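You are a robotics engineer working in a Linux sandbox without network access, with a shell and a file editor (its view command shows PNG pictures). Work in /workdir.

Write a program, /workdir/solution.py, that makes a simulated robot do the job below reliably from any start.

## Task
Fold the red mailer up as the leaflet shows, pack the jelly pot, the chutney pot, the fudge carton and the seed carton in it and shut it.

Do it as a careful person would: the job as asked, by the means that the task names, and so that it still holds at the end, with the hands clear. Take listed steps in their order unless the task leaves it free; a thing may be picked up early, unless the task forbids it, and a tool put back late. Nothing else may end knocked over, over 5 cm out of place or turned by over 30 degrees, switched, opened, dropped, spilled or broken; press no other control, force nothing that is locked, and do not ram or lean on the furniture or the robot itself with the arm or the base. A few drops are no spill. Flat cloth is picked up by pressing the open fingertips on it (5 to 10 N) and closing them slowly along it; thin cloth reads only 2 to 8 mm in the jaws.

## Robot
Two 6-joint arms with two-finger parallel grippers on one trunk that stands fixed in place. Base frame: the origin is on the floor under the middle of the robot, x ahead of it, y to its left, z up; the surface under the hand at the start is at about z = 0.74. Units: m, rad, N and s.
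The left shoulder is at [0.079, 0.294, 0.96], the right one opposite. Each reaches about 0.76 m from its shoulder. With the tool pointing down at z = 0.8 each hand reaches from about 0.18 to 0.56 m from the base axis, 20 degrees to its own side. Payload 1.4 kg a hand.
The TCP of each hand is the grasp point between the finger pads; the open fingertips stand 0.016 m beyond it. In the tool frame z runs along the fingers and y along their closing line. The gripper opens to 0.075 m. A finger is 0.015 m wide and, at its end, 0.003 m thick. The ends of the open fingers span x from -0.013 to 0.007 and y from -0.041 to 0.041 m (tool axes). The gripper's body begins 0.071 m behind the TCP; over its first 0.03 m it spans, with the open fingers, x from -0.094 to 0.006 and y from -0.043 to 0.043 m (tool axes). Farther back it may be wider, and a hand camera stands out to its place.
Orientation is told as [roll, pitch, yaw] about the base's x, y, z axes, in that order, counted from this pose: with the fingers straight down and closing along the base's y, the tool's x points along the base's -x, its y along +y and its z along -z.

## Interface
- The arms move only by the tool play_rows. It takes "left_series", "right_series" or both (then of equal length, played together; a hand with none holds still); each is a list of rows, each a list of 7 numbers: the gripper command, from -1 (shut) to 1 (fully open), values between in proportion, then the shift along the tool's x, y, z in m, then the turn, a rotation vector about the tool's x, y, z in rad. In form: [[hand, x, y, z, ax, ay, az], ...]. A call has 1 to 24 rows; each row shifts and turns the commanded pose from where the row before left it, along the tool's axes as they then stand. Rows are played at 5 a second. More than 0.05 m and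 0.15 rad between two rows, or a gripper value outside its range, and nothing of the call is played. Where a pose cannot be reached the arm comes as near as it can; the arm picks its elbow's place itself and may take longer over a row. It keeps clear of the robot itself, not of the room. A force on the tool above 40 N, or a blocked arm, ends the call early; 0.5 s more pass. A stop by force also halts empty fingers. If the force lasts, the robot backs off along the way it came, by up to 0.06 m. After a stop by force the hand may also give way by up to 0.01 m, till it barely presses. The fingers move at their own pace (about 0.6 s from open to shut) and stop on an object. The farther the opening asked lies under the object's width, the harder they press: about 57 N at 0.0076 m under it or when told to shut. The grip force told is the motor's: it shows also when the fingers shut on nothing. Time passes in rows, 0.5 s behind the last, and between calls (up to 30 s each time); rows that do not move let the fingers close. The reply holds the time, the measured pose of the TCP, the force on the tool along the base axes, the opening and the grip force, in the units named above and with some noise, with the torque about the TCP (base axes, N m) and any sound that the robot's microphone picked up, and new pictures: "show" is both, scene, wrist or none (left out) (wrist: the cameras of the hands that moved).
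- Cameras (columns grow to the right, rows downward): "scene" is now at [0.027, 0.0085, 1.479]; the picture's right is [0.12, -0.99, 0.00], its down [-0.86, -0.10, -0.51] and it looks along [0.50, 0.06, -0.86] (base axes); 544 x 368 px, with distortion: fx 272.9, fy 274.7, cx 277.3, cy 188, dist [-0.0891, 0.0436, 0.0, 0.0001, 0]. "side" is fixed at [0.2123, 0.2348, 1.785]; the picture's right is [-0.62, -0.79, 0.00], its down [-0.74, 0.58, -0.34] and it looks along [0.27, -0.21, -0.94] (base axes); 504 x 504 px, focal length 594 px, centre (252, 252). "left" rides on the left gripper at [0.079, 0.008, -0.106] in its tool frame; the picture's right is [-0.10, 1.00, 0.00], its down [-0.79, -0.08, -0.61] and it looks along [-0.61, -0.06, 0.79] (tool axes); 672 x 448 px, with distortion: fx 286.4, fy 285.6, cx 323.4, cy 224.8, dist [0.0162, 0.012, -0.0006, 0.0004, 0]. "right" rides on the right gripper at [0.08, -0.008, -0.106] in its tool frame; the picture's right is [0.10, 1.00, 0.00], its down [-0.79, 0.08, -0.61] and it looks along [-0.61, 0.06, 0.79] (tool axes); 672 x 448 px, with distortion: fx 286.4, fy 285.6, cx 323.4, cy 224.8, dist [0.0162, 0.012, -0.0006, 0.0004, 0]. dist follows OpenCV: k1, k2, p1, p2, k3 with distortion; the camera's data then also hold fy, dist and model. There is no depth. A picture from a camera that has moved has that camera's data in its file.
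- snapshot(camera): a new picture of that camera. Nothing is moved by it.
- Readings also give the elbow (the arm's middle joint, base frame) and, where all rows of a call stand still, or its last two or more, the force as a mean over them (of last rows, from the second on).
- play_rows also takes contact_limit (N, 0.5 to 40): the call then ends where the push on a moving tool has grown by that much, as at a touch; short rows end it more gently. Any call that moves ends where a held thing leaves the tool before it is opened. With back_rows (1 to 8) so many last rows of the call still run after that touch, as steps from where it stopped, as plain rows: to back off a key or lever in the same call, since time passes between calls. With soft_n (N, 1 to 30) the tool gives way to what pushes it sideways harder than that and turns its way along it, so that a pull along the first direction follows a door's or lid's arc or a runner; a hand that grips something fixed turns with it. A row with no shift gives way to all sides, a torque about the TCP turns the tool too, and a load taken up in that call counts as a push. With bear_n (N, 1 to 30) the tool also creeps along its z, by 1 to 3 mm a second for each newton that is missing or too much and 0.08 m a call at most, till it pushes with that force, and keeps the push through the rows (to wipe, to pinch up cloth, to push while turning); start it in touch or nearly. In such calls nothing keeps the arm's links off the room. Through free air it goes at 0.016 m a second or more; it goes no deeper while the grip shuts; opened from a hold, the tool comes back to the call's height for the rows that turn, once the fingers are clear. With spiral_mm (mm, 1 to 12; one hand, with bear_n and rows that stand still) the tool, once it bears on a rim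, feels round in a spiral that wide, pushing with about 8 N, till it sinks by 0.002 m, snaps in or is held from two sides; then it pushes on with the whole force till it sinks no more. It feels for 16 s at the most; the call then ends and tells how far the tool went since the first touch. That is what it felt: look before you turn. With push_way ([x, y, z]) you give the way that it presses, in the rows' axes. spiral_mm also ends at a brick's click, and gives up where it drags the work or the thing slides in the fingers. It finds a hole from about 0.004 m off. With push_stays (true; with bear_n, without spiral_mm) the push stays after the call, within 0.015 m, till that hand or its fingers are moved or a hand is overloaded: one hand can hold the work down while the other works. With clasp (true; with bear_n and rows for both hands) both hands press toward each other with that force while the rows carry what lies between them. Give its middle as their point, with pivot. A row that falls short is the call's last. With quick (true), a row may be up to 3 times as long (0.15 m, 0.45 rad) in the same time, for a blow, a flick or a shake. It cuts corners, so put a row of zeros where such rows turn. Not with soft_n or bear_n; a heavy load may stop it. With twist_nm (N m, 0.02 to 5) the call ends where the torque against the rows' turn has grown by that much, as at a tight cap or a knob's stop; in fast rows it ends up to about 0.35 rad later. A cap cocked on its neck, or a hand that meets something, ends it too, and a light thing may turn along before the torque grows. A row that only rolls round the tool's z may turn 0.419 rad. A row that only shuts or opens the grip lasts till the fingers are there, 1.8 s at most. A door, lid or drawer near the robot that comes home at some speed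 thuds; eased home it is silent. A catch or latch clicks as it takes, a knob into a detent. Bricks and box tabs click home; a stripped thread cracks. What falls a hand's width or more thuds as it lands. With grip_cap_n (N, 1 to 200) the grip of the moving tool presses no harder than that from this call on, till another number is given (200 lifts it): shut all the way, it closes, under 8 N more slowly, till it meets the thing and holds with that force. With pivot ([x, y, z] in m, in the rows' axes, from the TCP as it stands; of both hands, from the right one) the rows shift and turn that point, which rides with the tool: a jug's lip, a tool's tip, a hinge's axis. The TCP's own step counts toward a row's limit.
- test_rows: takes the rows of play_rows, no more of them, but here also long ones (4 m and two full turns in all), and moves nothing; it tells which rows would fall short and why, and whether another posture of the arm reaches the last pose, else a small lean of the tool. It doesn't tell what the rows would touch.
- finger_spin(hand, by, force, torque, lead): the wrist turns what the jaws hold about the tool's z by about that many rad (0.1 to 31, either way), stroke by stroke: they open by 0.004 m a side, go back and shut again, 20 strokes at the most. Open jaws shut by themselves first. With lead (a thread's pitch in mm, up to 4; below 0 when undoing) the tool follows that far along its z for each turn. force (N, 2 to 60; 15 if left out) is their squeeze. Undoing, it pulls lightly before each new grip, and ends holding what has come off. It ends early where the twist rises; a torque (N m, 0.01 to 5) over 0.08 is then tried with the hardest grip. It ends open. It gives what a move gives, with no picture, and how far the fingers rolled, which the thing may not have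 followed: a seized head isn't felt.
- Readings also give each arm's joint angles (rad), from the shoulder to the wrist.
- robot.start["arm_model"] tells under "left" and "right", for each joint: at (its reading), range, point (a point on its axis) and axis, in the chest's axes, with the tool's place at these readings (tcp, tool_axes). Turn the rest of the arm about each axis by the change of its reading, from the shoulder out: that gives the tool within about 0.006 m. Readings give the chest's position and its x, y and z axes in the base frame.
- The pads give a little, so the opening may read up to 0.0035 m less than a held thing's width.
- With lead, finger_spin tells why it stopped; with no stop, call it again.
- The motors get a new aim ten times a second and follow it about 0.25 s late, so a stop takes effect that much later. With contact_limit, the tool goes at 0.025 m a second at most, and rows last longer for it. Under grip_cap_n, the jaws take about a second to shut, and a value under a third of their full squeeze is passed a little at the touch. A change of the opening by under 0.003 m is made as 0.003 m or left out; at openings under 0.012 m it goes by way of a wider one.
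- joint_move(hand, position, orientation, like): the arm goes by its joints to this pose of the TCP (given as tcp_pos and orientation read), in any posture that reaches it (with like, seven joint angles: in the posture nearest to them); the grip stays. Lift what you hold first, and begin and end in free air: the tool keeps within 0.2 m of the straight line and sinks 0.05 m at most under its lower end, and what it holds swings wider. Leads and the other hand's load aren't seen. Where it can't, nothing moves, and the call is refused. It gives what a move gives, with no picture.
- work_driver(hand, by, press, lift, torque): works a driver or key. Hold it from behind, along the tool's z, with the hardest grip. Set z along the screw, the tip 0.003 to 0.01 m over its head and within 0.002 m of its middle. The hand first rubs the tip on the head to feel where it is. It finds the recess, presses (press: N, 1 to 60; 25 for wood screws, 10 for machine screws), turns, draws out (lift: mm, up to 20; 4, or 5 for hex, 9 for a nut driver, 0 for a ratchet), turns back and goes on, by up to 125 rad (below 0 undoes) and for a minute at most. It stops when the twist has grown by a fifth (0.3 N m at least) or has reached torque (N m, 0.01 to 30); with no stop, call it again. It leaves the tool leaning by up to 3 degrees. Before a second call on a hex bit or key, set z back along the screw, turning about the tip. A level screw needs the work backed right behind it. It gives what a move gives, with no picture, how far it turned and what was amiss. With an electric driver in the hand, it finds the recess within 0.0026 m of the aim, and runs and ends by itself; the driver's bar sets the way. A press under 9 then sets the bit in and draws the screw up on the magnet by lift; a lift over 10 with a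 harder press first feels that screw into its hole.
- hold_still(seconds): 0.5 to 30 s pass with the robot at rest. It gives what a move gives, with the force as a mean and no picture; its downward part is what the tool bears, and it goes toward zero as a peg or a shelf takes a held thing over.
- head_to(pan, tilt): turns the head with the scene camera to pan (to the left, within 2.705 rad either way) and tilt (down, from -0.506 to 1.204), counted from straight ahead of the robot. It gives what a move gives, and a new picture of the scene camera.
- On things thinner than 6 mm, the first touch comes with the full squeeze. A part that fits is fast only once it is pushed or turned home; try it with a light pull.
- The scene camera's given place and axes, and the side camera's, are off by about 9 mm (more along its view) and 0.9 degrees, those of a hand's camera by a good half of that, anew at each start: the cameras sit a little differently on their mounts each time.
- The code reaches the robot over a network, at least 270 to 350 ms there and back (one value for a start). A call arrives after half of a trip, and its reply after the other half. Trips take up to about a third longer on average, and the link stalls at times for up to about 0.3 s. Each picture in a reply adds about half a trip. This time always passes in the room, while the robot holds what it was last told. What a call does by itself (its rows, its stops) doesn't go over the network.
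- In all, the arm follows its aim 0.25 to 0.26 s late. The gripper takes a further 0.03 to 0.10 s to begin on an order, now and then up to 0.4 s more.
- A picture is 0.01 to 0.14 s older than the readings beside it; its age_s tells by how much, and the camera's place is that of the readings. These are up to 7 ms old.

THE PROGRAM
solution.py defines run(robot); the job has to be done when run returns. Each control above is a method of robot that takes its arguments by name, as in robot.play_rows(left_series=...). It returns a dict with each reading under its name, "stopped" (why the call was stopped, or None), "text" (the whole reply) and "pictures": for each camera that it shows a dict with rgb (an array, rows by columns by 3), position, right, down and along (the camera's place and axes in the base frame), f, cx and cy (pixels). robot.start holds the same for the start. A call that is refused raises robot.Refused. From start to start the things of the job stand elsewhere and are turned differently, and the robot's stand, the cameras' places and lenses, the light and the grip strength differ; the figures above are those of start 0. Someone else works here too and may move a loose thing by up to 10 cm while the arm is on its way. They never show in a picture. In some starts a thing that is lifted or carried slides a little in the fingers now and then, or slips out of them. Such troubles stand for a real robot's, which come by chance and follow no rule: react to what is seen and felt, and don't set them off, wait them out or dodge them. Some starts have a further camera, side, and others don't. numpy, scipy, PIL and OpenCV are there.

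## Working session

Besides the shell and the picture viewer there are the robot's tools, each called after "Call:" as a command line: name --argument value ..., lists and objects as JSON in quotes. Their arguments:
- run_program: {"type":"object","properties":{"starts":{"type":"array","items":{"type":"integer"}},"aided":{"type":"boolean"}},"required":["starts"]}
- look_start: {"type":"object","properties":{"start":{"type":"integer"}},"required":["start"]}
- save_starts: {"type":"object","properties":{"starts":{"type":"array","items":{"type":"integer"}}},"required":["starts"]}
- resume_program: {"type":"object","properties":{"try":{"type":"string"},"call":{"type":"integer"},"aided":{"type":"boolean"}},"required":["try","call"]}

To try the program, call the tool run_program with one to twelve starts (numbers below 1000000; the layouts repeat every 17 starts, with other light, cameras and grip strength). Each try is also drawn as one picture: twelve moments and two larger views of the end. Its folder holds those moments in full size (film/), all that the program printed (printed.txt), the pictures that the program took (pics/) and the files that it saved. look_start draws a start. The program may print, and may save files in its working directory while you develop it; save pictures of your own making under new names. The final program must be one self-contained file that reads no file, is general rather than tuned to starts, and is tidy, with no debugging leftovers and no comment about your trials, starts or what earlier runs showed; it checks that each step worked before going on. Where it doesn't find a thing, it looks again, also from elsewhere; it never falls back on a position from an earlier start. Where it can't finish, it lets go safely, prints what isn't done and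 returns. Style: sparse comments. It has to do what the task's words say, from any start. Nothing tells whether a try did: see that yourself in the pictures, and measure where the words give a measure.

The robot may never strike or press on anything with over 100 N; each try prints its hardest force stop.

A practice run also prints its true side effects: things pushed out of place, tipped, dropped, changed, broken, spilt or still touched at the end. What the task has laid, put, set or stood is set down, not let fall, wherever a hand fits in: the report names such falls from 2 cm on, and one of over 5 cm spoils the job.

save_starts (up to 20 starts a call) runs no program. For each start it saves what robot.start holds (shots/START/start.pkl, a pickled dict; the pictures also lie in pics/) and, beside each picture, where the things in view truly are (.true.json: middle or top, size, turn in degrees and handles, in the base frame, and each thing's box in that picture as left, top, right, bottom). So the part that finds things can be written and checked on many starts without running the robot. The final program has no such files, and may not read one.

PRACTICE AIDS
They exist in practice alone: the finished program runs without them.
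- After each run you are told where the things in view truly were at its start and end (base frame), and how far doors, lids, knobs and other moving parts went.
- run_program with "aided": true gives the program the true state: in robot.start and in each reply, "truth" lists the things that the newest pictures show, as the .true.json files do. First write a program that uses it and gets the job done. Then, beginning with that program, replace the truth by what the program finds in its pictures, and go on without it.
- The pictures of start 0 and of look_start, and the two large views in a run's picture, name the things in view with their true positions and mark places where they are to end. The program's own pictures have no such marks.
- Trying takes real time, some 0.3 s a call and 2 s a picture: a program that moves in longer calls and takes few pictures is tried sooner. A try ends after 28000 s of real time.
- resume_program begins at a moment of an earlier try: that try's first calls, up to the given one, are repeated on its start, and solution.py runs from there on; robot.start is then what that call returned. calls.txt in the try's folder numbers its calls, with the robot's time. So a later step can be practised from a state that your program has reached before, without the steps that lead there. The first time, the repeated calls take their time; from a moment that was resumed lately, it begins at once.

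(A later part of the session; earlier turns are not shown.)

```bash
cd /workdir && wc -l src/*.py && cat src/pack.py src/lid.py
```

```text
   129 src/debug.py
    88 src/drag.py
   189 src/fold.py
   169 src/goods.py
   183 src/job.py
   116 src/kin.py
   163 src/lid.py
    17 src/main.py
   124 src/model.py
   153 src/motion.py
    44 src/pack.py
   125 src/plan.py
   131 src/scene.py
   294 src/track.py
   278 src/walls.py
    84 src/xlib.py
  2287 total


class Packing(Walls):
    def check_tray(self, hand, name):
        """Counts a good as packed if the hand's camera shows one more label in the tray."""
        (slot, _), view, cell = SLOTS_IN_TRAY[name], self.view(hand), .002
        grid = np.stack(np.broadcast_arrays(np.arange(-.09, .09, cell)[:, None], np.arange(-.056, .056, cell), CARD + GOODS[name][0][2]), -1)
        px = view.project(self.box.world(grid))
        pale = (redness(view.sample(px)) < RED) & view.sees(px)
        spots = grid[cv2.erode(pale.astype(np.uint8), np.ones((8, 8)), borderValue=0) > 0][:, :2]
        for other in self.packed.values():
            spots = spots[np.linalg.norm(spots - other, axis=1) > .036]
        if len(spots) > 8:
            nearest = spots[np.linalg.norm(spots - slot, axis=1).argmin()]
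            self.packed[name] = spots[np.linalg.norm(spots - nearest, axis=1) < .025].mean(0)
        print(name, 'packed', len(spots), self.packed.get(name), self.box.local(self.robot.true(self.robot.T[name]['centre'])) if name in self.robot.T else '')  #D

    def pack(self, name):
        slot, tilts = SLOTS_IN_TRAY[name]
        hand = 'left' if slot[0] < 0 else 'right'

        def place():
            self.look()
            at = vec(*slot)
            nearest = min(self.packed.values(), key=lambda other: np.linalg.norm(other - at), default=at + (0, .1))
            away = unit(at - nearest)
            at += away * np.clip(.051 - np.linalg.norm(at - nearest), 0, .007) * ('pot' in name)
            return [self.box.world((*at + away * d, CARD)) for d in (0, .005)], self.box.yaw + 90

        if not self.find_goods(name) or (np.abs(self.box.local(self.goods[name][0])[:2]) < (.1, .056)).all():
            self.travel(hand, (*gripping(name, self.box.world((slot[0], -.01, CARD)), self.box.yaw + 90, 28, .11), .05))
        elif ways := self.grips(name, tilts):
            hand = ways[0][0]
            self.carry(name, ways[0], place, .085)
        else:
            return self.park(name)
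        self.check_tray(hand, name)
        self.aside(hand)

    def pack_all(self):
        self.face_robot(.011)
        self.aside()
        for name in SLOTS_IN_TRAY:
            self.until(lambda: name in self.packed, lambda: self.pack(name), f'the {name} is not packed', tries=6)


def coming(s, azimuth, tilt):
    """Fingers and camera of a hand that comes from the mailer's side s (azimuth 0) or from its front (90)."""
    out = s * U * cd(azimuth) - V * sd(azimuth)
    return leaning(out, tilt), out


# A stroke at a wing: its angle, and the azimuth that the fingers come from.
WING = ((-24, -12), (0, -14), (25, -9), (50, 4), (75, 20), (100, 37), (125, 52), (152, 66))


class Closing(Packing):
    def tuck_grip(self, hand, lid=0, tuck=0, out=0., down=0):
        s, _ = side_of(hand)
        along = vec(-s * sd(38), -cd(38), 0)
        tip, _ = self.on_panel('tuck', (s * .028, .256, CARD / 2), lid=lid, tuck=tuck)
        along = rx(90 + max(lid + tuck, 4 * (lid < 0))) @ along
        return self.pushing(hand, self.pose(tip - along * out, along, s * U), tip, vec(0, sd(lid) * .8, -1) * down)

    def hold_tuck(self, hand):
        """Takes the lid by its tuck flap and holds it upright."""
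        a = self.arms

        def grip(out=0.):
            return self.tuck_grip(hand, self.box.ang['lid'], self.box.ang['tuck'], out)

        if self.holds.get(hand) == 'tuck':
            return
        if self.holds.get(OTHER[hand]) == 'tuck':
            self.aside(OTHER[hand])
            self.look(dict(lid=-10))
        self.approach(hand, lambda: (*grip(.05), .05))
        a.move(hand, grip(.047))
        a.settle(hand)
        a.move(hand, grip(), step=.02)
        self.holds[hand] = 'tuck'
        a.move(hand, *[(*grip(), gap) for gap in (.012, .012, 0, 0, 0)], self.tuck_grip(hand, down=5), step=.02)
        self.look(dict(lid=0, tuck=0))
        say(self, 'tuck held', [hand])  #D
        self.check_hold(hand)

    def wing(self, hand):
        a, (s, letter) = self.arms, side_of(hand)
        name = 'wing' + letter
        self.keep_in_place()
        self.hold_tuck(OTHER[hand])
        stages = [(angle, *coming(s, azimuth, 50)) for angle, azimuth in from_behind(WING, self.box.ang[name])]

        def beside(stage, r):
            return self.at_flap(hand, name, (s * (.092 + r), .183), *stage)

        self.travel(hand, beside(stages[0], .066))
        a.move(hand, beside(stages[0], .037))
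        a.settle(hand)
        felt = self.bend(hand, name, (s * .129, .183), 3.2, stages[1:], 5)
        if np.mean([felt.get(angle, 0) for angle in (75, 100, 125)]) > 1.5:
            self.known[name] = 94
        a.move(hand, beside((55, *coming(s, 8, 50)), .05), beside((50, *coming(s, 5, 50)), .1), step=.02)

    def turn_tuck(self, hand='right'):
        """Turns the held tuck flap over; the lid leans back to add to what the wrist can turn."""
        a = self.arms
        self.keep_in_place()
        self.hold_tuck(hand)
        self.hold_front(OTHER[hand])
        for lid, tuck in ((0, 30), (-8, 65), (-22, 97), (-35, 112), (-45, 124)):
            a.move(hand, self.tuck_grip(hand, lid, tuck, down=2))
            say(self, f'turn {lid} {tuck}', [hand])  #D
        self.wait(6)
        a.move(hand, *[self.tuck_grip(hand, lid, tuck, down=1) for lid, tuck in ((-30, 105), (-10, 84), (3, 74))])
        say(self, 'back', [hand])  #D
        self.let_go(hand, .05)

    def fork(self, hand, lid, tuck, gap, inward=0., closing=0., up=0., r=.035):
        """The open hand with its front fingertip on the tuck flap and its rear one behind the lid."""
        s, pitch = side_of(hand)[0], rx(max(0, lid - 30))
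        tip = self.on_panel('tuck', (s * .02, .232 + r, -.001), tuck=tuck, lid=lid)[0] + UP * up
        pose = self.pose(tip + pitch @ V * gap / 2, pitch @ slant(s, 35, 0), s * U)
        return self.pushing(hand, (*pose, gap), tip, rx(lid) @ vec(0, -closing, -inward))

    def in_fork(self, hand):
        """The angles of the lid and the tuck flap, as the fingertips that lie on them tell them."""
        a = self.arms
        front, rear = sorted((self.box.local(a.point(hand, TIP + (.005, y * a.opening(hand), 0))) for y in (-.5, .5)), key=lambda p: p[1])

        def angle(tip, hinge, **angles):
            _, v, z = tip - self.on_panel('lid', (0, hinge, CARD / 2), **angles)[0]
            return np.degrees(np.arctan2(-v, z) + CARD / 2 / np.hypot(v, z))

        lid = angle(rear, .1172)
        tuck = (angle(front, .232, lid=lid) - lid) % 360
        say(self, f'fork {lid:.0f} {tuck:.0f} {np.round(front * 1e3)}', [hand])  #D
        if a.opening(hand) > a.gap[hand] + .006:
            raise Mishap('the tuck flap has sprung out of the fingers')
        return lid, tuck

    def wedge(self, hand):
        """Bends the tuck flap well over and wedges it and the lid between the fingers."""
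        a = self.arms

        def over(up):
            return self.fork(hand, self.box.ang['lid'], self.box.ang['tuck'], .055, up=up, r=.04)

        self.approach(hand, lambda: over(.04))
        a.move(hand, over(.012))
        a.settle(hand)
        a.move(hand, over(0), step=.01)
        for lid, *stage in ((0, 85, .053, 2.5), (0, 100, .053, 4.5), (0, 100, .035, 4.5), (0, 114, .035, 6.5), (15, 114, .035, 6, 1), (30, 114, .035, 5, 2)):
            a.move(hand, *[self.fork(hand, max(lid, self.box.ang['lid']), *stage)] * 2, step=.01)
            self.in_fork(hand)  #D
        if self.in_fork(hand)[1] < 114:
            a.move(hand, *[(*a.aim[hand], .031)] * 3)

    def swing_lid(self, hand):
        """Swings the wedged lid down till the tuck flap is behind the front wall."""
        a, m, (start, tuck), closing = self.arms, self.box, self.in_fork(hand), 2.
        (p, R), tip, hinge = a.pose(hand), a.point(hand), m.world(self.on_panel('lid', (0, .1172, CARD / 2))[0])
        if not 105 < tuck < 150:
            raise Mishap('the tuck flap is not wedged')
        for lid in np.linspace(start, 72, 6)[[1, 2, 3, 4, 5, 5]]:
            turn = m.R @ rx(lid - start) @ m.R.T
            goal = hinge + turn @ (tip - hinge)
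            a.move(hand, *[self.pushing(hand, (hinge + turn @ (p - hinge), turn @ R), m.local(goal), rx(lid) @ vec(0, -closing, -2))] * 2, step=.01)
            closing = np.clip(closing - .8 * a.lacking(hand, goal) @ m.R @ rx(lid) @ V, 0, 4.5)
            self.in_fork(hand)  #D
        if self.in_fork(hand)[0] < 64:
            raise Mishap('the lid does not come down')

    def on_lid(self, hand, z, force=0., u=.05):
        s, _ = side_of(hand)
        return self.finger(hand, vec(s * u, -.02, z), *coming(s, 15, 45), -UP * force)

    def shut(self, hand='right'):
        a, other = self.arms, OTHER[hand]
        self.keep_in_place()
        self.travel(other, self.on_lid(other, .13, u=.17))
        self.wedge(hand)
        self.swing_lid(hand)
        a.move(other, self.on_lid(other, .115), self.on_lid(other, .08, 3), step=.015)
        say(self, 'over')  #D
        p, R = a.pose(hand)
        a.move(hand, (p - R[:, 2] * .005, R, .04), (p - R[:, 2] * .08, R), step=.012)
        a.trail[hand] = []
        say(self, 'out')  #D
        for z, f in ((.07, 4), (.061, 5), (.061, 10)):
            a.move(other, *[self.on_lid(other, z, f)] * 2, step=.01)
            say(self, f'press {f}', [other])  #D
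        self.wait(4)
        a.move(other, self.on_lid(other, .065), self.on_lid(other, .12), self.on_lid(other, .13, u=.17), step=.02)
        a.trail[other] = []
        self.aside(hand)

    def fold_lid_flaps(self):
        for hand in ('right', 'left'):
            name = 'wing' + side_of(hand)[1]
            self.fold(name, 84, lambda: self.wing(hand), {name: 92})
        self.fold('tuck', 60, self.turn_tuck, dict(lid=0, tuck=68))

    def shut_lid(self):
        self.until(lambda: self.box.ang['lid'] > 84, self.shut, 'the lid does not stay shut',
                   dict(lid=90, tuck=90), dict(lid=53, tuck=60), dict(lid=20, tuck=70), dict(lid=60, tuck=0))
        self.aside()
```

```bash
cd /workdir && cat src/job.py src/goods.py
```

```text
OTHER = {'left': 'right', 'right': 'left'}
# The fingertips' x, y toward the hand's side and height; where the fingers come from (0: that side, 90: the robot),
# their tilt, and where the camera points.
ASIDE = (.24, .54, .22, 150, 12, 150)
SURVEY = ((.33, .17, .19, 0, 0, 90), (.42, .2, .17, 20, 15, 0), (.4, .2, .1, 0, 40, 0), (.42, -.02, .11, 10, 45, 0),
          (.38, 0, .1, 20, 15, 10), (.36, .15, .12, 45, 30, 45), (.43, -.03, .12, 70, 35, 70), (.41, .03, .1, 90, 28, 90),
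          (.38, .13, .11, 90, 25, 90), (.37, .16, .09, 0, 45, 90), (.44, .14, .1, 10, 25, 60), (.27, .2, .1, 10, 10, 10))


def leaning(out, tilt):
    """The direction of fingers that come from the side `out`, tilted from the vertical."""
    return -out * sd(tilt) - UP * cd(tilt)


def stance(hand, x, y, z, source, tilt, camera):
    out, camera = [vec(-sd(a), SIDE[hand] * cd(a), 0) for a in (source, camera)]
    return tool(vec(x, SIDE[hand] * y, TABLE + z), leaning(out, tilt), camera)


class Job:
    def __init__(self, robot):
        self.robot, self.arms = robot, Arms(robot)
        self.box, self.table, self.goods, self.packed, self.holds = None, None, {}, {}, {}
        self.known = {'base': 0.}

    def view(self, camera):
        return View(camera, self.robot.snapshot(camera=camera)['pictures'][camera], self.arms)

    def wait(self, seconds):
        self.arms.note(self.robot.hold_still(seconds=seconds))

    def pose(self, tip, along, camera, at=TIP):
        """A hand pose given in the mailer's frame."""
        m = self.box
        return tool(m.world(tip), m.R @ np.asarray(along, float), m.R @ np.asarray(camera, float), at)

    def space(self, hand, gap=None, without=(), load=()):
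        a, other = self.arms, OTHER[hand]
        things = {name: good_solid(name, *place) for name, place in self.goods.items()}
        things.update(panel_solids(self.box) if self.box else {})
        solids = [TOP, TRUNK, *NEIGHBOURS] + [solid for name, solid in things.items() if name not in without]
        solids += [leaflet_solid(self.table.foot)] if self.table else []
        solids += arm_solids(other, a.joints(other), a.opening(other)) if other not in without else []
        return Space(hand, a.opening(hand) if gap is None else gap, solids, load)

    def travel(self, hand, pose, **known):
        """Takes the hand to a pose round all that stands in the way. Its fingers close first, or open last."""
        self.let_go(hand)
        a, carrying = self.arms, 'load' in known
        gap = min(a.gap[hand], pose[2]) if len(pose) > 2 else a.gap[hand]
        corners = self.space(hand, None if carrying else gap, **known).route(a.joints(hand), ik(hand, *pose[:2])[0])
        if corners is None:
            raise Mishap(f'the {hand} hand finds no free way')
        way = [(*p, gap) for p in [a.aim[hand]] * int(gap < a.gap[hand] - .02) + a.swing(hand, *corners)]
        a.move(hand, *way, *[pose] * (3 if len(pose) > 2 and pose[2] > gap + .003 else 1), carrying=carrying)

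    def let_go(self, hand, by=.065):
        """Takes a hand off the part of the mailer that it holds, if any."""
        a, part = self.arms, self.holds.pop(hand, None)
        p, R = a.pose(hand)
        if part == 'base':
            a.move(hand, a.raised(hand, .004), a.raised(hand, by), step=.02)
        elif part:
            a.move(hand, (p, R), *[(p, R, .032)] * 2)
            a.move(hand, (p - R[:, 2] * by, R), step=.02, grip_cap_n=200)

    def withdraw(self):
        """Takes the hands back the way they came, a holding hand last, and aside."""
        a = self.arms
        for hand in sorted(SIDE, key=self.holds.__contains__):
            with suppress(Mishap):
                if hand in self.holds:
                    self.let_go(hand)
                else:
                    a.move(hand, a.raised(hand, .004), *a.trail[hand][::-1], step=.02)
                a.move(hand, *[a.raised(hand, .01)] * 2, grip_cap_n=200)
                a.align(hand)
        with suppress(Mishap):
            self.aside()

    def until(self, done, act, failure, *guesses, tries=3):
        """Repeats a step till it is seen to be done. Guesses: the hinge angles that it should leave, or else might."""
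        for left in range(tries, -1, -1):
            try:
                if done():
                    return
                if left:
                    act()
                    if guesses:
                        self.look(*guesses)
            except Mishap as mishap:
                print(f'Trying again: {mishap}')
                print('   at', ' '.join(f'{f.name}:{f.lineno}' for f in __import__('traceback').extract_tb(mishap.__traceback__)[1:]))  #D
                self.withdraw()
                self.look(*guesses, {})
        raise Trouble(failure)

    def views(self):
        near = [hand for hand in SIDE if np.linalg.norm(self.arms.point(hand) - self.box.o) < .4]
        return [self.view(camera) for camera in ['scene'] + near]

    def look(self, *guesses):
        """Follows the mailer in new pictures. A half raised lid may tip it backward."""
        m = Mailer(self.box.o, self.box.yaw, {**self.box.ang, **self.known})
        guesses = [{name: a for name, a in g.items() if name not in self.known} for g in guesses or [{}]]
        if not self.holds:
            guesses += [{**g, 'base': 32} for g in guesses if 20 < g.get('back', m.ang['back']) < 42]
        self.box = track(m, self.views(), guesses, self.known)

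    def approach(self, hand, pose):
        """Travels to pose(), which goes by the mailer, and makes sure that the mailer has not been moved meanwhile."""
        for _ in range(3):
            before = self.box
            self.travel(hand, pose())
            self.look()
            if np.linalg.norm(self.box.o - before.o) < .012:
                return
        raise Mishap('the mailer does not stay in its place')

    def look_at_blank(self):
        views = self.views()
        for guess in (self.box, find_blank(views[0]) or self.box):
            m = fit(guess, views[:1], dict(x=.04, y=.04, yaw=15), (30, 16, 8, 4))
            m = fit(m, views, dict(x=.01, y=.01, yaw=3))
            print('blank', m.share)  #D
            if m.share > .4:
                self.box = m
                return
        self.aside()
        view = self.overview()
        self.box = fit(self.box, [view], dict(x=.02, y=.02, yaw=4))

    def aside(self, *hands):
        left = list(hands or SIDE)
        for hand in left * 3:
            if hand in left:
                try:
                    self.travel(hand, stance(hand, *ASIDE))
                    left.remove(hand)
                except Mishap:
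                    print('no way aside', hand)  #D
                    with suppress(Mishap):
                        self.arms.move(hand, self.arms.raised(hand, .04), step=.015)
        if left:
            raise Mishap(f'the {left[0]} hand cannot get out of the way')

    def overview(self):
        """Finds the flat blank and the table with the head's camera."""
        for pan, tilt in ((0, 1.), (.3, 1.1), (-.3, .85)):
            self.robot.head_to(pan=pan, tilt=tilt)
            view = self.view('scene')
            blank = find_blank(view)
            if blank:
                self.box, self.table = blank, Table(view)
                return view
        raise Trouble('the flat mailer is not to be seen')

    def calibrate(self):
        """Finds the errors of arms and cameras from many views of the flat blank."""
        self.aside()
        for _ in range(3):
            views, before = [self.overview()], self.box
            for hand in SIDE:
                for place in SURVEY:
                    pose = (*stance(hand, *place), OPEN)
                    if self.space(hand, OPEN).room(pose) > .005:
                        self.travel(hand, pose)
                        views.append(self.view(hand))
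                self.aside(hand)
            views.append(self.overview())
            if np.linalg.norm(self.box.o - before.o) > .012 or abs(wrap(self.box.yaw - before.yaw, 180)) > 5:
                continue
            tips = {hand: fingertips([v for v in views if v.name == hand]) for hand in SIDE}
            tips = {hand: px for hand, px in tips.items() if px is not None}
            self.box = fit(self.box, views, dict(x=.03, y=.03, yaw=4), (48, 32, 20, 12, 6, 3), tips)
            for hand in SIDE:
                self.arms.anew(hand)
            if self.box.share > .45:
                self.table = Table(views[-1])
                return
        raise Trouble('the cameras do not agree on where the mailer is')


GRASP = vec(-.002, 0, .008)
# Each good's place in the tray and the tilts of the fingers that can set it there.
SLOTS_IN_TRAY = {'jelly pot': ((-.046, .028), (35, 38)), 'chutney pot': ((-.046, -.021), (22, 27)),
                 'fudge carton': ((.052, .002), (28, 33, 38)), 'seed carton': ((.003, .002), (28, 33, 38))}


def gripping(name, at, heading, tilt, up=0.):
    """The hand at a good that stands on `at`, its fingers pointing toward heading and its camera back."""
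    ahead = vec(cd(heading), sd(heading), 0)
    return tool(at + UP * (.004 + .45 * GOODS[name][0][2] + up), leaning(-ahead, tilt), -ahead, GRASP)


def bearing(hand, at):
    return np.degrees(np.arctan2(at[1] - .3 * SIDE[hand], at[0] - .06))


class Handling(Job):
    def find_goods(self, *wanted):
        """Looks for the goods that are not packed yet, from further places while a wanted one is missing. True if none is."""
        names, self.goods = [name for name in GOODS if name not in self.packed], {}
        looks = [('scene', None)] + [(hand, (x, y, .18, 90, tilt, 90)) for x, y, tilt in ((.36, .42, 5), (.5, .25, 15), (.3, .2, 0)) for hand in SIDE]
        for camera, place in looks:
            if place:
                self.travel(camera, (*stance(camera, *place), OPEN))
            find_goods(self.view(camera), self.table, names, self.goods)
            if place:
                self.aside(camera)
            if all(name in self.goods for name in wanted or names):
                return True
        return False

    def grips(self, name, tilts, crosswise=False):
        """The ways to grip a good, best first: hand, heading, tilt and the width between the jaws."""
        (at, yaw), (length, width, _), out = self.goods[name], GOODS[name][0], []
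        hand = 'left' if at[1] > 0 else 'right'
        radial = bearing(hand, at)
        if 'pot' in name:
            ways = [(radial + turn, width) for turn in range(-105, 106, 15)]
        else:
            ways = [(yaw + turn, length if turn % 180 else width) for turn in range(0, 360, 90 if crosswise else 180)]
        for heading, size in ways:
            space = self.space(hand, min(OPEN, size + .028), without=(name,))
            for tilt in tilts:
                room = space.room(*[gripping(name, at, heading, tilt, up) for up in (.012, .04, .07)])
                if room > .003:
                    out.append((min(room, .012) - 4e-5 * (abs(wrap(heading - radial, 180)) + abs(tilt - 20)) - .3 * (size - width), hand, heading, tilt, size))
        return [way[1:] for way in sorted(out, reverse=True)]

    def take(self, name, hand, heading, tilt, size):
        """Grips a good and lifts it. Returns its width in the jaws, where it stood and the hand's heading there."""
        a, (at, yaw), gap = self.arms, self.goods[name], min(OPEN, size + .028)

        def over(up, gap=gap):
            return (*gripping(name, at, heading, tilt, up), gap)

        self.travel(hand, over(.06))
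        for within in (.017, .008):
            miss, now, turned = match_good(self.view(hand), name, at, self.goods)
            turn = wrap(turned - yaw, 90)
            print(name, 'miss', miss, now - at, turn, heading, tilt)  #D
            if miss > .5 or abs(turn) > 12 or np.abs(now - at).max() > within:
                raise Mishap(f'the {name} is no longer where it was')
            at, yaw, heading = now, turned, heading + turn
            a.move(hand, over(.036))
            a.settle(hand)
        a.move(hand, *map(over, (.02, .011, .005, .001, 0)))
        a.trail[hand] = [over(.06)]
        say(self, f'at good {(a.pose(hand)[0] - over(0)[0]) * 1e3}', [hand])  #D
        if a.pose(hand)[0][2] > over(.008)[0][2]:
            raise Mishap(f'a finger stands on the {name}')
        a.move(hand, *[over(0, 0)] * 3, grip_cap_n=14)
        a.trail[hand] = [over(.06)]
        say(self, 'gripped', [hand])  #D
        size = min(GOODS[name][0], key=lambda side: abs(side - a.opening(hand)) - .004 * (side == size))
        if abs(a.opening(hand) - size) > .006:
            raise Mishap(f'the {name} is not in the fingers')
        a.move(hand, *[over(.03, 0)] * 2, step=.015, carrying=True)
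        del self.goods[name]
        return size, at, heading

    def set_down(self, name, hand, tilt, size, spots, heading, high):
        """Carries the held good to that high over the first spot, lowers it and lets go.
        If it touches down early, the next spot is tried."""
        a, (length, width, height) = self.arms, GOODS[name][0]
        p, R = gripping(name, np.zeros(3), 0, tilt)
        load = [(vec(x * (length + width - size), y * size, z * height) / 2 - p) @ R for x in (-1, 0, 1) for y in (-1, 0, 1) for z in (0, 2)]
        self.travel(hand, gripping(name, spots[0], heading, tilt, high), load=load)
        for k, at in enumerate(spots):
            way = [gripping(name, at, heading, tilt, up) for up in (.04 if k else high, .022, .013, .007, .002, -.002, -.002)]
            if k:
                a.move(hand, way[0], step=.015, carrying=True)
            a.settle(hand, carrying=True)
            a.move(hand, *way, step=.015, carrying=True)
            early = a.pose(hand)[0][2] - way[-1][0][2]
            say(self, f'down {early * 1e3:.0f}', [hand])  #D
            if a.opening(hand) < size - .012:
                raise Mishap(f'the {name} has slipped out')
            if early < .012:
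                break
        if early > .024:
            raise Mishap(f'the {name} does not go down')
        above = (*a.raised(hand, max(high + .005, .05)), size + .009)
        a.trail[hand] = [above]
        a.move(hand, a.pose(hand), *[(*a.pose(hand), size + .009)] * 3)
        a.move(hand, above, step=.025, grip_cap_n=200)

    def carry(self, name, way, place, high):
        """Takes a good to place(), some spots and a heading. If that fails, it is put back."""
        a, (hand, _, tilt, _) = self.arms, way
        size, at, heading = self.take(name, *way)
        try:
            self.set_down(name, hand, tilt, size, *place(), high)
        except Mishap:
            if a.gap[hand] == 0 and a.opening(hand) > size - .012:
                a.move(hand, a.raised(hand, .004), *a.trail[hand][:1], step=.02)
                self.set_down(name, hand, tilt, size, [at], heading, .03)
            raise

    def in_the_way(self, at, margin=0.):
        return (at[0] < .66 and abs(at[1]) < .42 + margin) or np.linalg.norm(at - self.box.o) < .33 + margin

    def parking(self, name, hand, tilt, size):
        """A free place at the side, and the hand's heading there."""
        start, width, out = self.goods[name][0], GOODS[name][0][1], []
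        space, others = self.space(hand, size + .009, without=(name,)), [at for n, (at, _) in self.goods.items() if n != name]
        for x in np.arange(.3, .56, .025):
            for y in np.arange(.45, .58, .025):
                at = vec(x, y * SIDE[hand], TABLE)
                free, passing = [min([.11] + [np.linalg.norm(way - other, axis=1).min() for other in others])
                                 for way in (at[None], np.linspace(at, start, 9)[:-2])]
                if self.table.holds(at, .055) and not self.in_the_way(at, .025) and free > .085:
                    cost = np.linalg.norm(at - (.4, .46 * SIDE[hand], TABLE)) + .2 * np.linalg.norm(at - start) - 2 * free - passing
                    out += [(cost + 1e-3 * abs(turn), at, bearing(hand, at) + turn) for turn in (0, -25, 25)]

        def fits(at, heading, tilt):
            return space.room(*[gripping(name, at, heading, tilt, up) for up in (.012, .05)]) > .006

        for handy in (True, False):
            for _, at, heading in sorted(out, key=lambda o: o[0]):
                for turn in (0,) if size == width else (-90, 90):
                    if fits(at, heading + turn, tilt) and (not handy or fits(at, heading, SLOTS_IN_TRAY[name][1][0])):
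                        return [at], heading + turn
        return None

    def park(self, *names):
        """Moves one of these goods to the side, where it is easy to take again."""
        for name in names:
            for tilts in ((10, 20, 30, 40, 0, -30), (44, -40), (48, -50)):
                for way in self.grips(name, tilts, crosswise=True):
                    place = self.parking(name, way[0], *way[2:])
                    if place:
                        self.carry(name, way, lambda: place, .03)
                        self.aside(way[0])
                        return
        raise Trouble(f'the {names[0]} cannot be gripped where it is')

    def make_room(self):
        def crowding():
            return sorted((name for name, (at, _) in self.goods.items() if self.in_the_way(at)), key=lambda n: -abs(self.goods[n][0][1]))

        def clear():
            self.look_at_blank()
            if not self.find_goods():
                raise Mishap('not to be seen: ' + ', '.join(name for name in GOODS if name not in self.goods))
            return not crowding()

        self.until(clear, lambda: self.park(*crowding()), 'the goods cannot be moved out of the way', tries=10)
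```

```bash
cd /workdir && cat src/walls.py src/drag.py src/main.py
```

```text
def side_of(hand):
    """With the lid away from the robot: the sign of u on this hand's side, and that side's letter."""
    return (-1, 'L') if hand == 'left' else (1, 'R')


def slant(s, lean, forward):
    """Fingers that come from the mailer's side s and from its front, by these angles."""
    return -s * U * np.tan(np.radians(lean)) + V * np.tan(np.radians(forward)) - UP


def from_behind(stroke, angle):
    """A stroke from the last of its stages on that is well short of a flap at this angle."""
    return stroke[max(0, sum(stage[0] < angle - 32 for stage in stroke) - 1):]


# A stroke at an ear: its angle, and the slant of the fingers there.
BACK_EAR_OUT = ((-25, 48, 0), (5, 48, 0), (30, 48, 10), (60, 48, 25), (80, 48, 40), (95, 48, 45))
BACK_EAR_IN = ((20, 45, 35), (45, 40, 32), (70, 35, 28), (90, 30, 28), (112, 25, 28), (133, 20, 28), (152, 20, 28))
FRONT_EAR = ((-45, 30, 15), (-20, 30, 15), (0, 30, 15), (22, 30, 12), (45, 30, 8), (68, 28, 5), (90, 25, 3), (112, 22, 0), (133, 20, 0), (152, 20, 0))


HOME = vec(.405, 0, TABLE)


class Walls(Folding):
    """Turns the ears in and rolls the side walls over them, with the lid away from the robot."""

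    def pinch(self, hand, part, tip, along, camera, force=6, gap=.045):
        """Takes hold of an upright part from above and presses the mailer down by it."""
        if self.holds.get(OTHER[hand]) in ('front', 'ear'):
            self.aside(OTHER[hand])
        self.approach(hand, lambda: (*self.pose(tip + UP * .05, along, camera), gap))
        a, at = self.arms, self.pose(tip, along, camera)
        a.move(hand, self.pose(tip + UP * .045, along, camera))
        a.settle(hand)
        a.move(hand, at, step=.02)
        self.holds[hand] = part
        a.move(hand, *[(*at, g) for g in (.012, .012, 0, 0, 0)], self.finger(hand, tip, along, camera, -UP * force))
        say(self, 'pinch', [hand])  #D
        self.check_hold(hand)

    def check_hold(self, hand):
        if not .0008 < self.arms.opening(hand) < .013:
            raise Mishap(f'the {hand} hand has no hold')

    def hold_front(self, hand):
        s, _ = side_of(hand)
        if self.holds.get(hand) != 'front':
            u, z, lean, gap = (.048, .04, 45, .03) if self.packed else (.055, .027, 33, .045)
            self.pinch(hand, 'front', vec(s * u, -.0605, z), slant(s, lean, 0), s * U, 6.5, gap)
            self.look(dict(front=89))

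    def hold_ear(self, hand):
        """Takes a back ear and stands the back wall upright by it; a leaning wall's ear would block the side wall."""
        s, letter = side_of(hand)

        def grip(back):
            tip, _ = self.on_panel('bear' + letter, (s * .136, .087, CARD / 2), back=back, **{'bear' + letter: 90})
            return tip, rx(back - 90) @ slant(s, 0, 49), -V

        if self.holds.get(hand) != 'ear':
            self.aside(OTHER[hand])
            self.pinch(hand, 'ear', *grip(min(self.box.ang['back'], 82)), force=0)
            self.arms.move(hand, self.finger(hand, *grip(91.5), -UP * 10), step=.01, turn=.06)
            say(self, 'ear held', [hand])  #D
            self.look(dict(back=90))
        if self.box.ang['back'] + self.box.ang['lid'] > 87:
            self.lean_lid(OTHER[hand])

    def hold_side(self, hand):
        if self.holds.get(hand) != 'side':
            self.pinch(hand, 'side', vec(side_of(hand)[0] * .0995, -.01, .032), slant(0, 0, 28), -V, force=8)
            self.look()

    def turn(self):
        """Takes the mailer by its front wall and turns its lid away from the robot."""
        a, hand = self.arms, 'left' if cd(self.box.yaw) > 0 else 'right'
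        s, _ = side_of(hand)
        tip, turn, way = vec(0, -.061, .027), (slant(s, 18, 0), s * U), []
        self.aside()
        self.pinch(hand, 'front', tip, *turn, force=0)
        m = self.box
        for f in np.linspace(0, 1, 9):
            self.box = m.moved(*(HOME - m.o)[:2] * f ** 3, f * wrap(-90 - m.yaw, 180))
            way.append(self.pose(tip + UP * .002, *turn))
        try:
            a.move(hand, *way, self.pose(tip, *turn), turn=.08)
        finally:
            closing = a.pose(hand)[1] @ way[0][1].T
            yaw = m.yaw + np.degrees(np.arctan2(closing[1, 0], closing[0, 0]))
            self.box = Mailer((*(a.point(hand) - rz(yaw) @ tip)[:2], TABLE), yaw, m.ang)
        say(self, 'turned', [hand])  #D
        self.aside()

    def face_robot(self, within=.02, **angles):
        self.until(lambda: np.linalg.norm((self.box.o - HOME)[:2] * (1, .6)) < within and abs(wrap(self.box.yaw + 90, 180)) < 400 * within,
                   self.turn, 'the mailer does not come into place', angles)

    def keep_in_place(self):
        if not self.holds:
            self.face_robot(.03)

    def ear(self, hand, name, camera, stroke, seconds):
        a, (s, _), t = self.arms, side_of(hand), 1 if name[0] == 'b' else -1
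        self.keep_in_place()
        self.hold_front(OTHER[hand])
        stages = [(angle, slant(s, lean, forward), camera) for angle, lean, forward in from_behind(stroke, self.box.ang[name])]

        def beside(stage, r, z):
            return self.at_flap(hand, name, (s * (.1 + r), t * (.059 + z)), *stage)

        self.travel(hand, beside(stages[0], .08, .05))
        a.move(hand, beside(stages[0], .075, .025), beside(stages[0], .035, .025))
        a.settle(hand)
        self.bend(hand, name, (s * .135, t * .084), 1.7, stages[1:], seconds)
        last = next(stage for stage in stages if stage[0] > stages[-1][0] / 2 - 22)
        p, R, _ = beside(last, .075, .06)
        a.move(hand, beside(last, .06, .035), (p, R), (p + self.box.R @ vec(s * .035, 0, .01), R), step=.02)

    def ears(self):
        self.face_robot(front=86, back=77)
        for hand in ('right', 'left'):
            s, letter = side_of(hand)
            for name, least, camera, stroke, seconds in (('bear' + letter, 36, -V, BACK_EAR_OUT, 2), ('bear' + letter, 76, s * U, BACK_EAR_IN, 5),
                                                         ('fear' + letter, 76, s * U, FRONT_EAR, 5)):
                self.fold(name, least, lambda: self.ear(hand, name, camera, stroke, seconds), {name: .57 * stroke[-1][0]})

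    def lean_lid(self, hand):
        """Leans the lid back, out of the way of the side flaps. It pushes near the held ear, or the mailer would swing."""
        a, (s, _) = self.arms, side_of(hand)

        def at(angle, r=.145):
            return self.finger(hand, vec(-s * .05, .0575 + r * sd(angle), .06 + r * cd(angle)), slant(s, 45, 38), s * U / 2 - V)

        self.travel(hand, at(-25, .16))
        a.move(hand, *[at(x) for x in (-12, 0, 19, 38)], step=.02)
        self.wait(3)
        say(self, 'leant')  #D
        a.move(hand, at(20), at(0), at(-15, .16), step=.025)
        self.look(dict(lid=-14))
        if self.box.ang['back'] + self.box.ang['lid'] > 87:
            raise Mishap('the lid does not lean back')

    def tipped(self, pose, out, angle):
        """A holding hand's pose with the mailer's side `out` raised by that angle."""
        m = self.box
        turn, pivot = rotv(m.R @ np.cross(out, UP) * np.radians(angle)), m.world(-out * .16)
        return pivot + turn @ (pose[0] - pivot) + UP * .004, turn @ pose[1]

    def bent(self, letter):
        return max(0, self.box.ang['top' + letter] + self.box.ang['inner' + letter])

    def inner_finger(self, hand, tip, tilt, gap, force=0 * U, forward=28):
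        return self.pushing(hand, self.pad(side_of(hand)[0] * U, -V, tip, tilt, gap, forward, -1), tip, force)

    def raise_side(self, hand):
        """Stands a side flap up. The holding hand tips the mailer a little, so that a finger gets under the flap."""
        a, holder, (s, letter) = self.arms, OTHER[hand], side_of(hand)
        out, bent = s * U, self.bent(letter)

        def low(u, z=.011):
            return self.inner_finger(hand, out * u + UP * z, 48, 0, forward=10)

        self.travel(hand, low(.25, .04))
        a.move(hand, low(.245))
        a.settle(hand)
        if self.box.ang['outer' + letter] < 18:
            down, level = a.aim[holder], a.pose(holder)
            a.move(holder, level, *[self.tipped(level, out, 5.5)] * 2, step=.01)
            say(self, 'tipped')  #D
            try:
                a.move(hand, low(.205), step=.012)
            finally:
                a.move(holder, level, down, step=.01)
            say(self, 'down')  #D
            self.look({'outer' + letter: 7})
        a.move(hand, *[self.inner_finger(hand, behind(out, .103, .1 - bent / 4000, x * (1 + bent / 270), .005), 48 - x / 20, x / 90 * .04,
                                         1.3 * (UP * cd(x) - out * sd(x)), 10 + x / 5) for x in range(15, 91, 15)], step=.012)
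        self.look({'outer' + letter: 85, **({} if bent > 15 else {'top' + letter: 8, 'inner' + letter: 7})})
        say(self, 'upright', [hand])  #D

    def raise_side_again(self, hand):
        """Stands up a side wall that has sprung open."""
        s, letter = side_of(hand)

        def at(angle, r=.05, force=0.):
            tip = behind(s * U, .103, r, angle, .003)
            return self.pushing(hand, self.pad(s * U, -V, tip, min(55, 69 - .45 * angle), OPEN, 10 + angle / 5), tip, force * (UP * cd(angle) - s * U * sd(angle)))

        start = min(self.box.ang['outer' + letter], 50) - 10
        p, R, gap = at(start)
        self.travel(hand, (p - R[:, 2] * .07, R, gap))
        self.arms.move(hand, *[at(start + f * (90 - start), force=3.5 * f) for f in np.linspace(0, 1, 5)], step=.012)
        self.look({'outer' + letter: 90})
        say(self, 'upright', [hand])  #D

    def roll_side(self, hand):
        """Rolls the inner wall over with one finger and squeezes it against the outer wall. True if the two met."""
        a, (s, letter) = self.arms, side_of(hand)
        out, bent = s * U, self.bent(letter)

        def rolled(bend, tilt, gap, push):
            tip = (out * (.103 - .0068 * sd(bend / 2) - .038 * sd(bend) + .003 * cd(bend))
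                   + UP * (.0597 + .0068 * cd(bend / 2) + .038 * cd(bend) + .003 * sd(bend)))
            return self.inner_finger(hand, tip, tilt, gap, -push * UP * sd(bend) - out * max(push * cd(bend), 3.5 * (bent > 50)))

        def astride(z, tilt, gap, force=0 * U):
            tip = out * .1045 + UP * z
            return self.pushing(hand, self.pad(out, -V, tip, tilt, gap, 28), tip, force)

        a.move(hand, *[rolled(*x) for x in ((22, 42, .055, 3), (45, 40, .06, 3), (68, 35, .06, 3), (90, 30, .058, 3),
                                            (112, 18, .049, 4), (135, 6, .04, 6)) if x[0] > min(bent - 25, 80)], step=.008)
        say(self, 'rolled', [hand])  #D
        for down in (3, 6, 9):
            a.move(hand, astride(.024, 0, .032, -UP * down), *[astride(.016, 0, .028, -UP * down)] * 2, step=.006)
            say(self, 'deep', [hand])  #D
            u, _, z = self.box.local(a.point(hand))
            if z < .018 and s * u < .11:
                break
        else:
            raise Mishap('the inner wall does not go down')
        self.holds[hand] = 'side'
        for tilt, gap in ((0, .028), (4, .022), (9, .016), (9, .011), (4, 0), (0, 0)):
            a.move(hand, *[astride(.013, tilt, gap)] * 2)
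            say(self, f'{tilt} {gap}', [hand])  #D
        p, R = a.pose(hand)
        with suppress(Mishap):
            a.move(hand, *[(*loaded(hand, p, R, p, self.box.R @ unit(slant(0, 0, 18)) * 22), 0)] * 3, step=.008, grip_cap_n=10)
        self.wait(2)
        say(self, 'dragged', [hand])  #D
        squeezed = .005 < a.opening(hand) < .012
        self.let_go(hand, .075)
        return squeezed

    def seat(self, hand):
        """Presses the tabs home. True if the wall's top bore the push."""
        s, _ = side_of(hand)
        self.press(hand, vec(s * .0945, -.008, .0625), slant(s, 10, 8), s * U, force=21)
        self.wait(1)
        say(self, 'seated', [hand])  #D
        height = self.box.local(self.arms.point(hand))[2]
        self.let_go(hand, .1 - height)
        return height > .05

    def side_wall(self, hand, hold):
        a, (_, letter) = self.arms, side_of(hand)
        clicks, presses, names = a.clicks, [], [panel + letter for panel in ('outer', 'top', 'inner')]
        shut, sprung = dict(zip(names, (90, 82, 98))), dict(zip(names, (58, 38, 66)))

        def stands():
            return a.clicks > clicks or (names[1] in self.known and self.box.ang[names[0]] > 74)

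        def roll():
            self.keep_in_place()
            hold(OTHER[hand])
            if not stands():
                if names[1] in self.known:
                    del self.known[names[1]], self.known[names[2]]
                    self.look(sprung)
                (self.raise_side if self.bent(letter) < 60 else self.raise_side_again)(hand)
                if self.box.ang[names[0]] < 72 or abs(self.box.local(a.point(hand))[0]) > .143:
                    raise Mishap('the side flap has not come up')
                squeezed = self.roll_side(hand)
                self.look(shut, sprung)
                if squeezed and self.box.ang[names[0]] > 74:
                    self.known.update(zip(names[1:], (86, 94)))
                say(self, 'let go', [hand])  #D
            if stands():
                presses.append(self.seat(hand))

        self.until(lambda: stands() and (a.clicks > clicks or sum(presses) > 1), roll, 'a side wall does not lock', shut, sprung, tries=5)
        self.known.update(zip(names, (89.6, 86, 94)), **dict.fromkeys(('front', 'back', 'fear' + letter, 'bear' + letter), 89.4))

    def side_walls(self):
        self.side_wall('left', self.hold_ear)
        self.side_wall('right', self.hold_side)


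def _blank_depth(cell=.002):
    mask = np.zeros((260, 260), np.uint8)
    for *_, poly in PANELS.values():
        cv2.fillPoly(mask, [np.round((poly + (.26, .16)) / cell).astype(np.int32)], 1)
    return cv2.distanceTransform(mask, cv2.DIST_L2, 5) * cell


DEPTH = _blank_depth()


def depth_on_blank(uv):
    i = np.clip(np.round((uv[..., :2] + (.26, .16)) / .002).astype(int), 0, 259)
    return DEPTH[i[..., 1], i[..., 0]]


def pressing(hand, tip):
    out = vec(tip[0] - .06, tip[1] - .3 * SIDE[hand], 0)
    far = np.clip((np.linalg.norm(out) - .4) / .15, 0, 1)
    return tool(tip, vec(0, -.25 * SIDE[hand], -1) + .5 * far * unit(out), -U)


class Dragging(Handling):
    def overlap(self, m):
        """How far a flat blank would reach into the leaflet."""
        rim = m.world(EDGE_AT)
        return (rim[:, 0] - self.table.far(rim[:, 1])).max()

    def strokes(self, shift, turn):
        """Two fingertip paths that drag the blank by shift and turn; the tips slip, so they go twice as far."""
        m, n = self.box, 6
        grid = np.array([(u, v, 0) for u in np.arange(-.21, .22, .02) for v in np.arange(-.1, .28, .02)])
        path = [m.world(grid[depth_on_blank(grid) > .012])]
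        ok = np.ones(len(path[0]), bool)
        for i in range(n):
            o = m.o + shift * i / n
            path.append((path[-1] - o) @ rz(2 * turn / n).T + o + 2 * shift / n)
            after = Mailer(m.o + shift * (i + 1) / n, m.yaw + turn * (i + 1) / n)
            ok &= depth_on_blank(after.local(path[-1])) > .015
        path = np.array(path)
        ok &= self.table.holds(path, .02).all(0) & (np.linalg.norm(path[-1] - path[0], axis=1) < .2)
        can = {}
        for hand in SIDE:
            space = self.space(hand, 0, without=(*NAMES, OTHER[hand]))
            can[hand] = path[:, [k for k in np.flatnonzero(ok) if (path[:, k, 1] * SIDE[hand]).min() > -.15 and
                                 space.room(*[pressing(hand, p + UP * .03) for p in path[::3, k]]) > .012]]
            if not can[hand].size:
                return None
        d = can['left'][:, :, None] - can['right'][:, None]
        apart = np.linalg.norm(d, axis=3).min(0)
        centre = np.linalg.norm((can['left'][0, :, None] + can['right'][0, None]) / 2 - m.world((0, .05, 0)), axis=2)
        score = np.where((d[..., 1].min(0) > .12) & (apart > .17), np.minimum(apart, .26) - .5 * centre, -1)
        i, j = np.unravel_index(score.argmax(), score.shape)
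        return None if score[i, j] < 0 else {'left': can['left'][:, i], 'right': can['right'][:, j]}

    def drag_toward(self, goal):
        a, m = self.arms, self.box
        shift, turn = goal.o - m.o, wrap(goal.yaw - m.yaw, 180)
        say(self, f'drag {shift} {turn:.0f}', [])  #D
        for part in (1, .75, .55, .4, .3, .2, .12):
            over = max(self.overlap(m.moved(*shift[:2] * part * f, turn * part * f)) + .008 for f in (.5, .75, 1))
            step = shift * part - U * max(0, 1.5 * over)
            paths = self.strokes(step, turn * part)
            if paths:
                break
        else:
            raise Trouble('no way to drag the blank')
        a.play({h: a.swing(h, ik(h, *pressing(h, p[0] + UP * .05))[0]) + [(*pressing(h, p[0] + UP * .03), 0)] * 2 for h, p in paths.items()})
        ways = {h: [pressing(h, q - UP * .009) for q in (*p[:-1], p[-1] + .012 * unit(p[-1] - p[-2]))] + [pressing(h, p[-1] + UP * .07)]
                for h, p in paths.items()}
        try:
            a.play(ways, step=.015)
            self.box = m.moved(*step[:2], turn * part)
        except Mishap:
            a.play({h: [a.raised(h, .07)] for h in SIDE}, step=.015)

    def drag(self):
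        """Drags the flat blank to the middle, with its lid toward the left or the right."""
        yaw = 0 if abs(wrap(self.box.yaw, 180)) < 90 else 180
        goal = Mailer((.395, -.02 * cd(yaw), TABLE), yaw)
        goal = goal.moved(x=min(0, -self.overlap(goal) - .01))

        def there():
            self.look_at_blank()
            return np.linalg.norm(goal.o - self.box.o) < .012 and abs(wrap(yaw - self.box.yaw, 180)) < 4

        self.until(there, lambda: self.drag_toward(goal), 'the blank does not come into place', tries=16)


def run(robot):
    job = Closing(robot)
    steps = [('find the mailer', job.calibrate), ('move the goods out of the way', job.make_room),
             ('bring the blank into place', job.drag), ('raise the front and back walls', job.end_walls),
             ('turn the ears in', job.ears), ('fold the side walls', job.side_walls), ('pack the goods', job.pack_all),
             ('fold the wings and the tuck flap', job.fold_lid_flaps), ('shut the lid', job.shut_lid)]
    for k, (_, step) in enumerate(steps):
        try:
            step()
        except Exception as trouble:
            with suppress(Exception):
                job.withdraw()
            print(f'Stopped: {trouble}. Not done: ' + '; '.join(what for what, _ in steps[k:]) + '.')
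            return
    print('The mailer is folded, packed and shut.')
```

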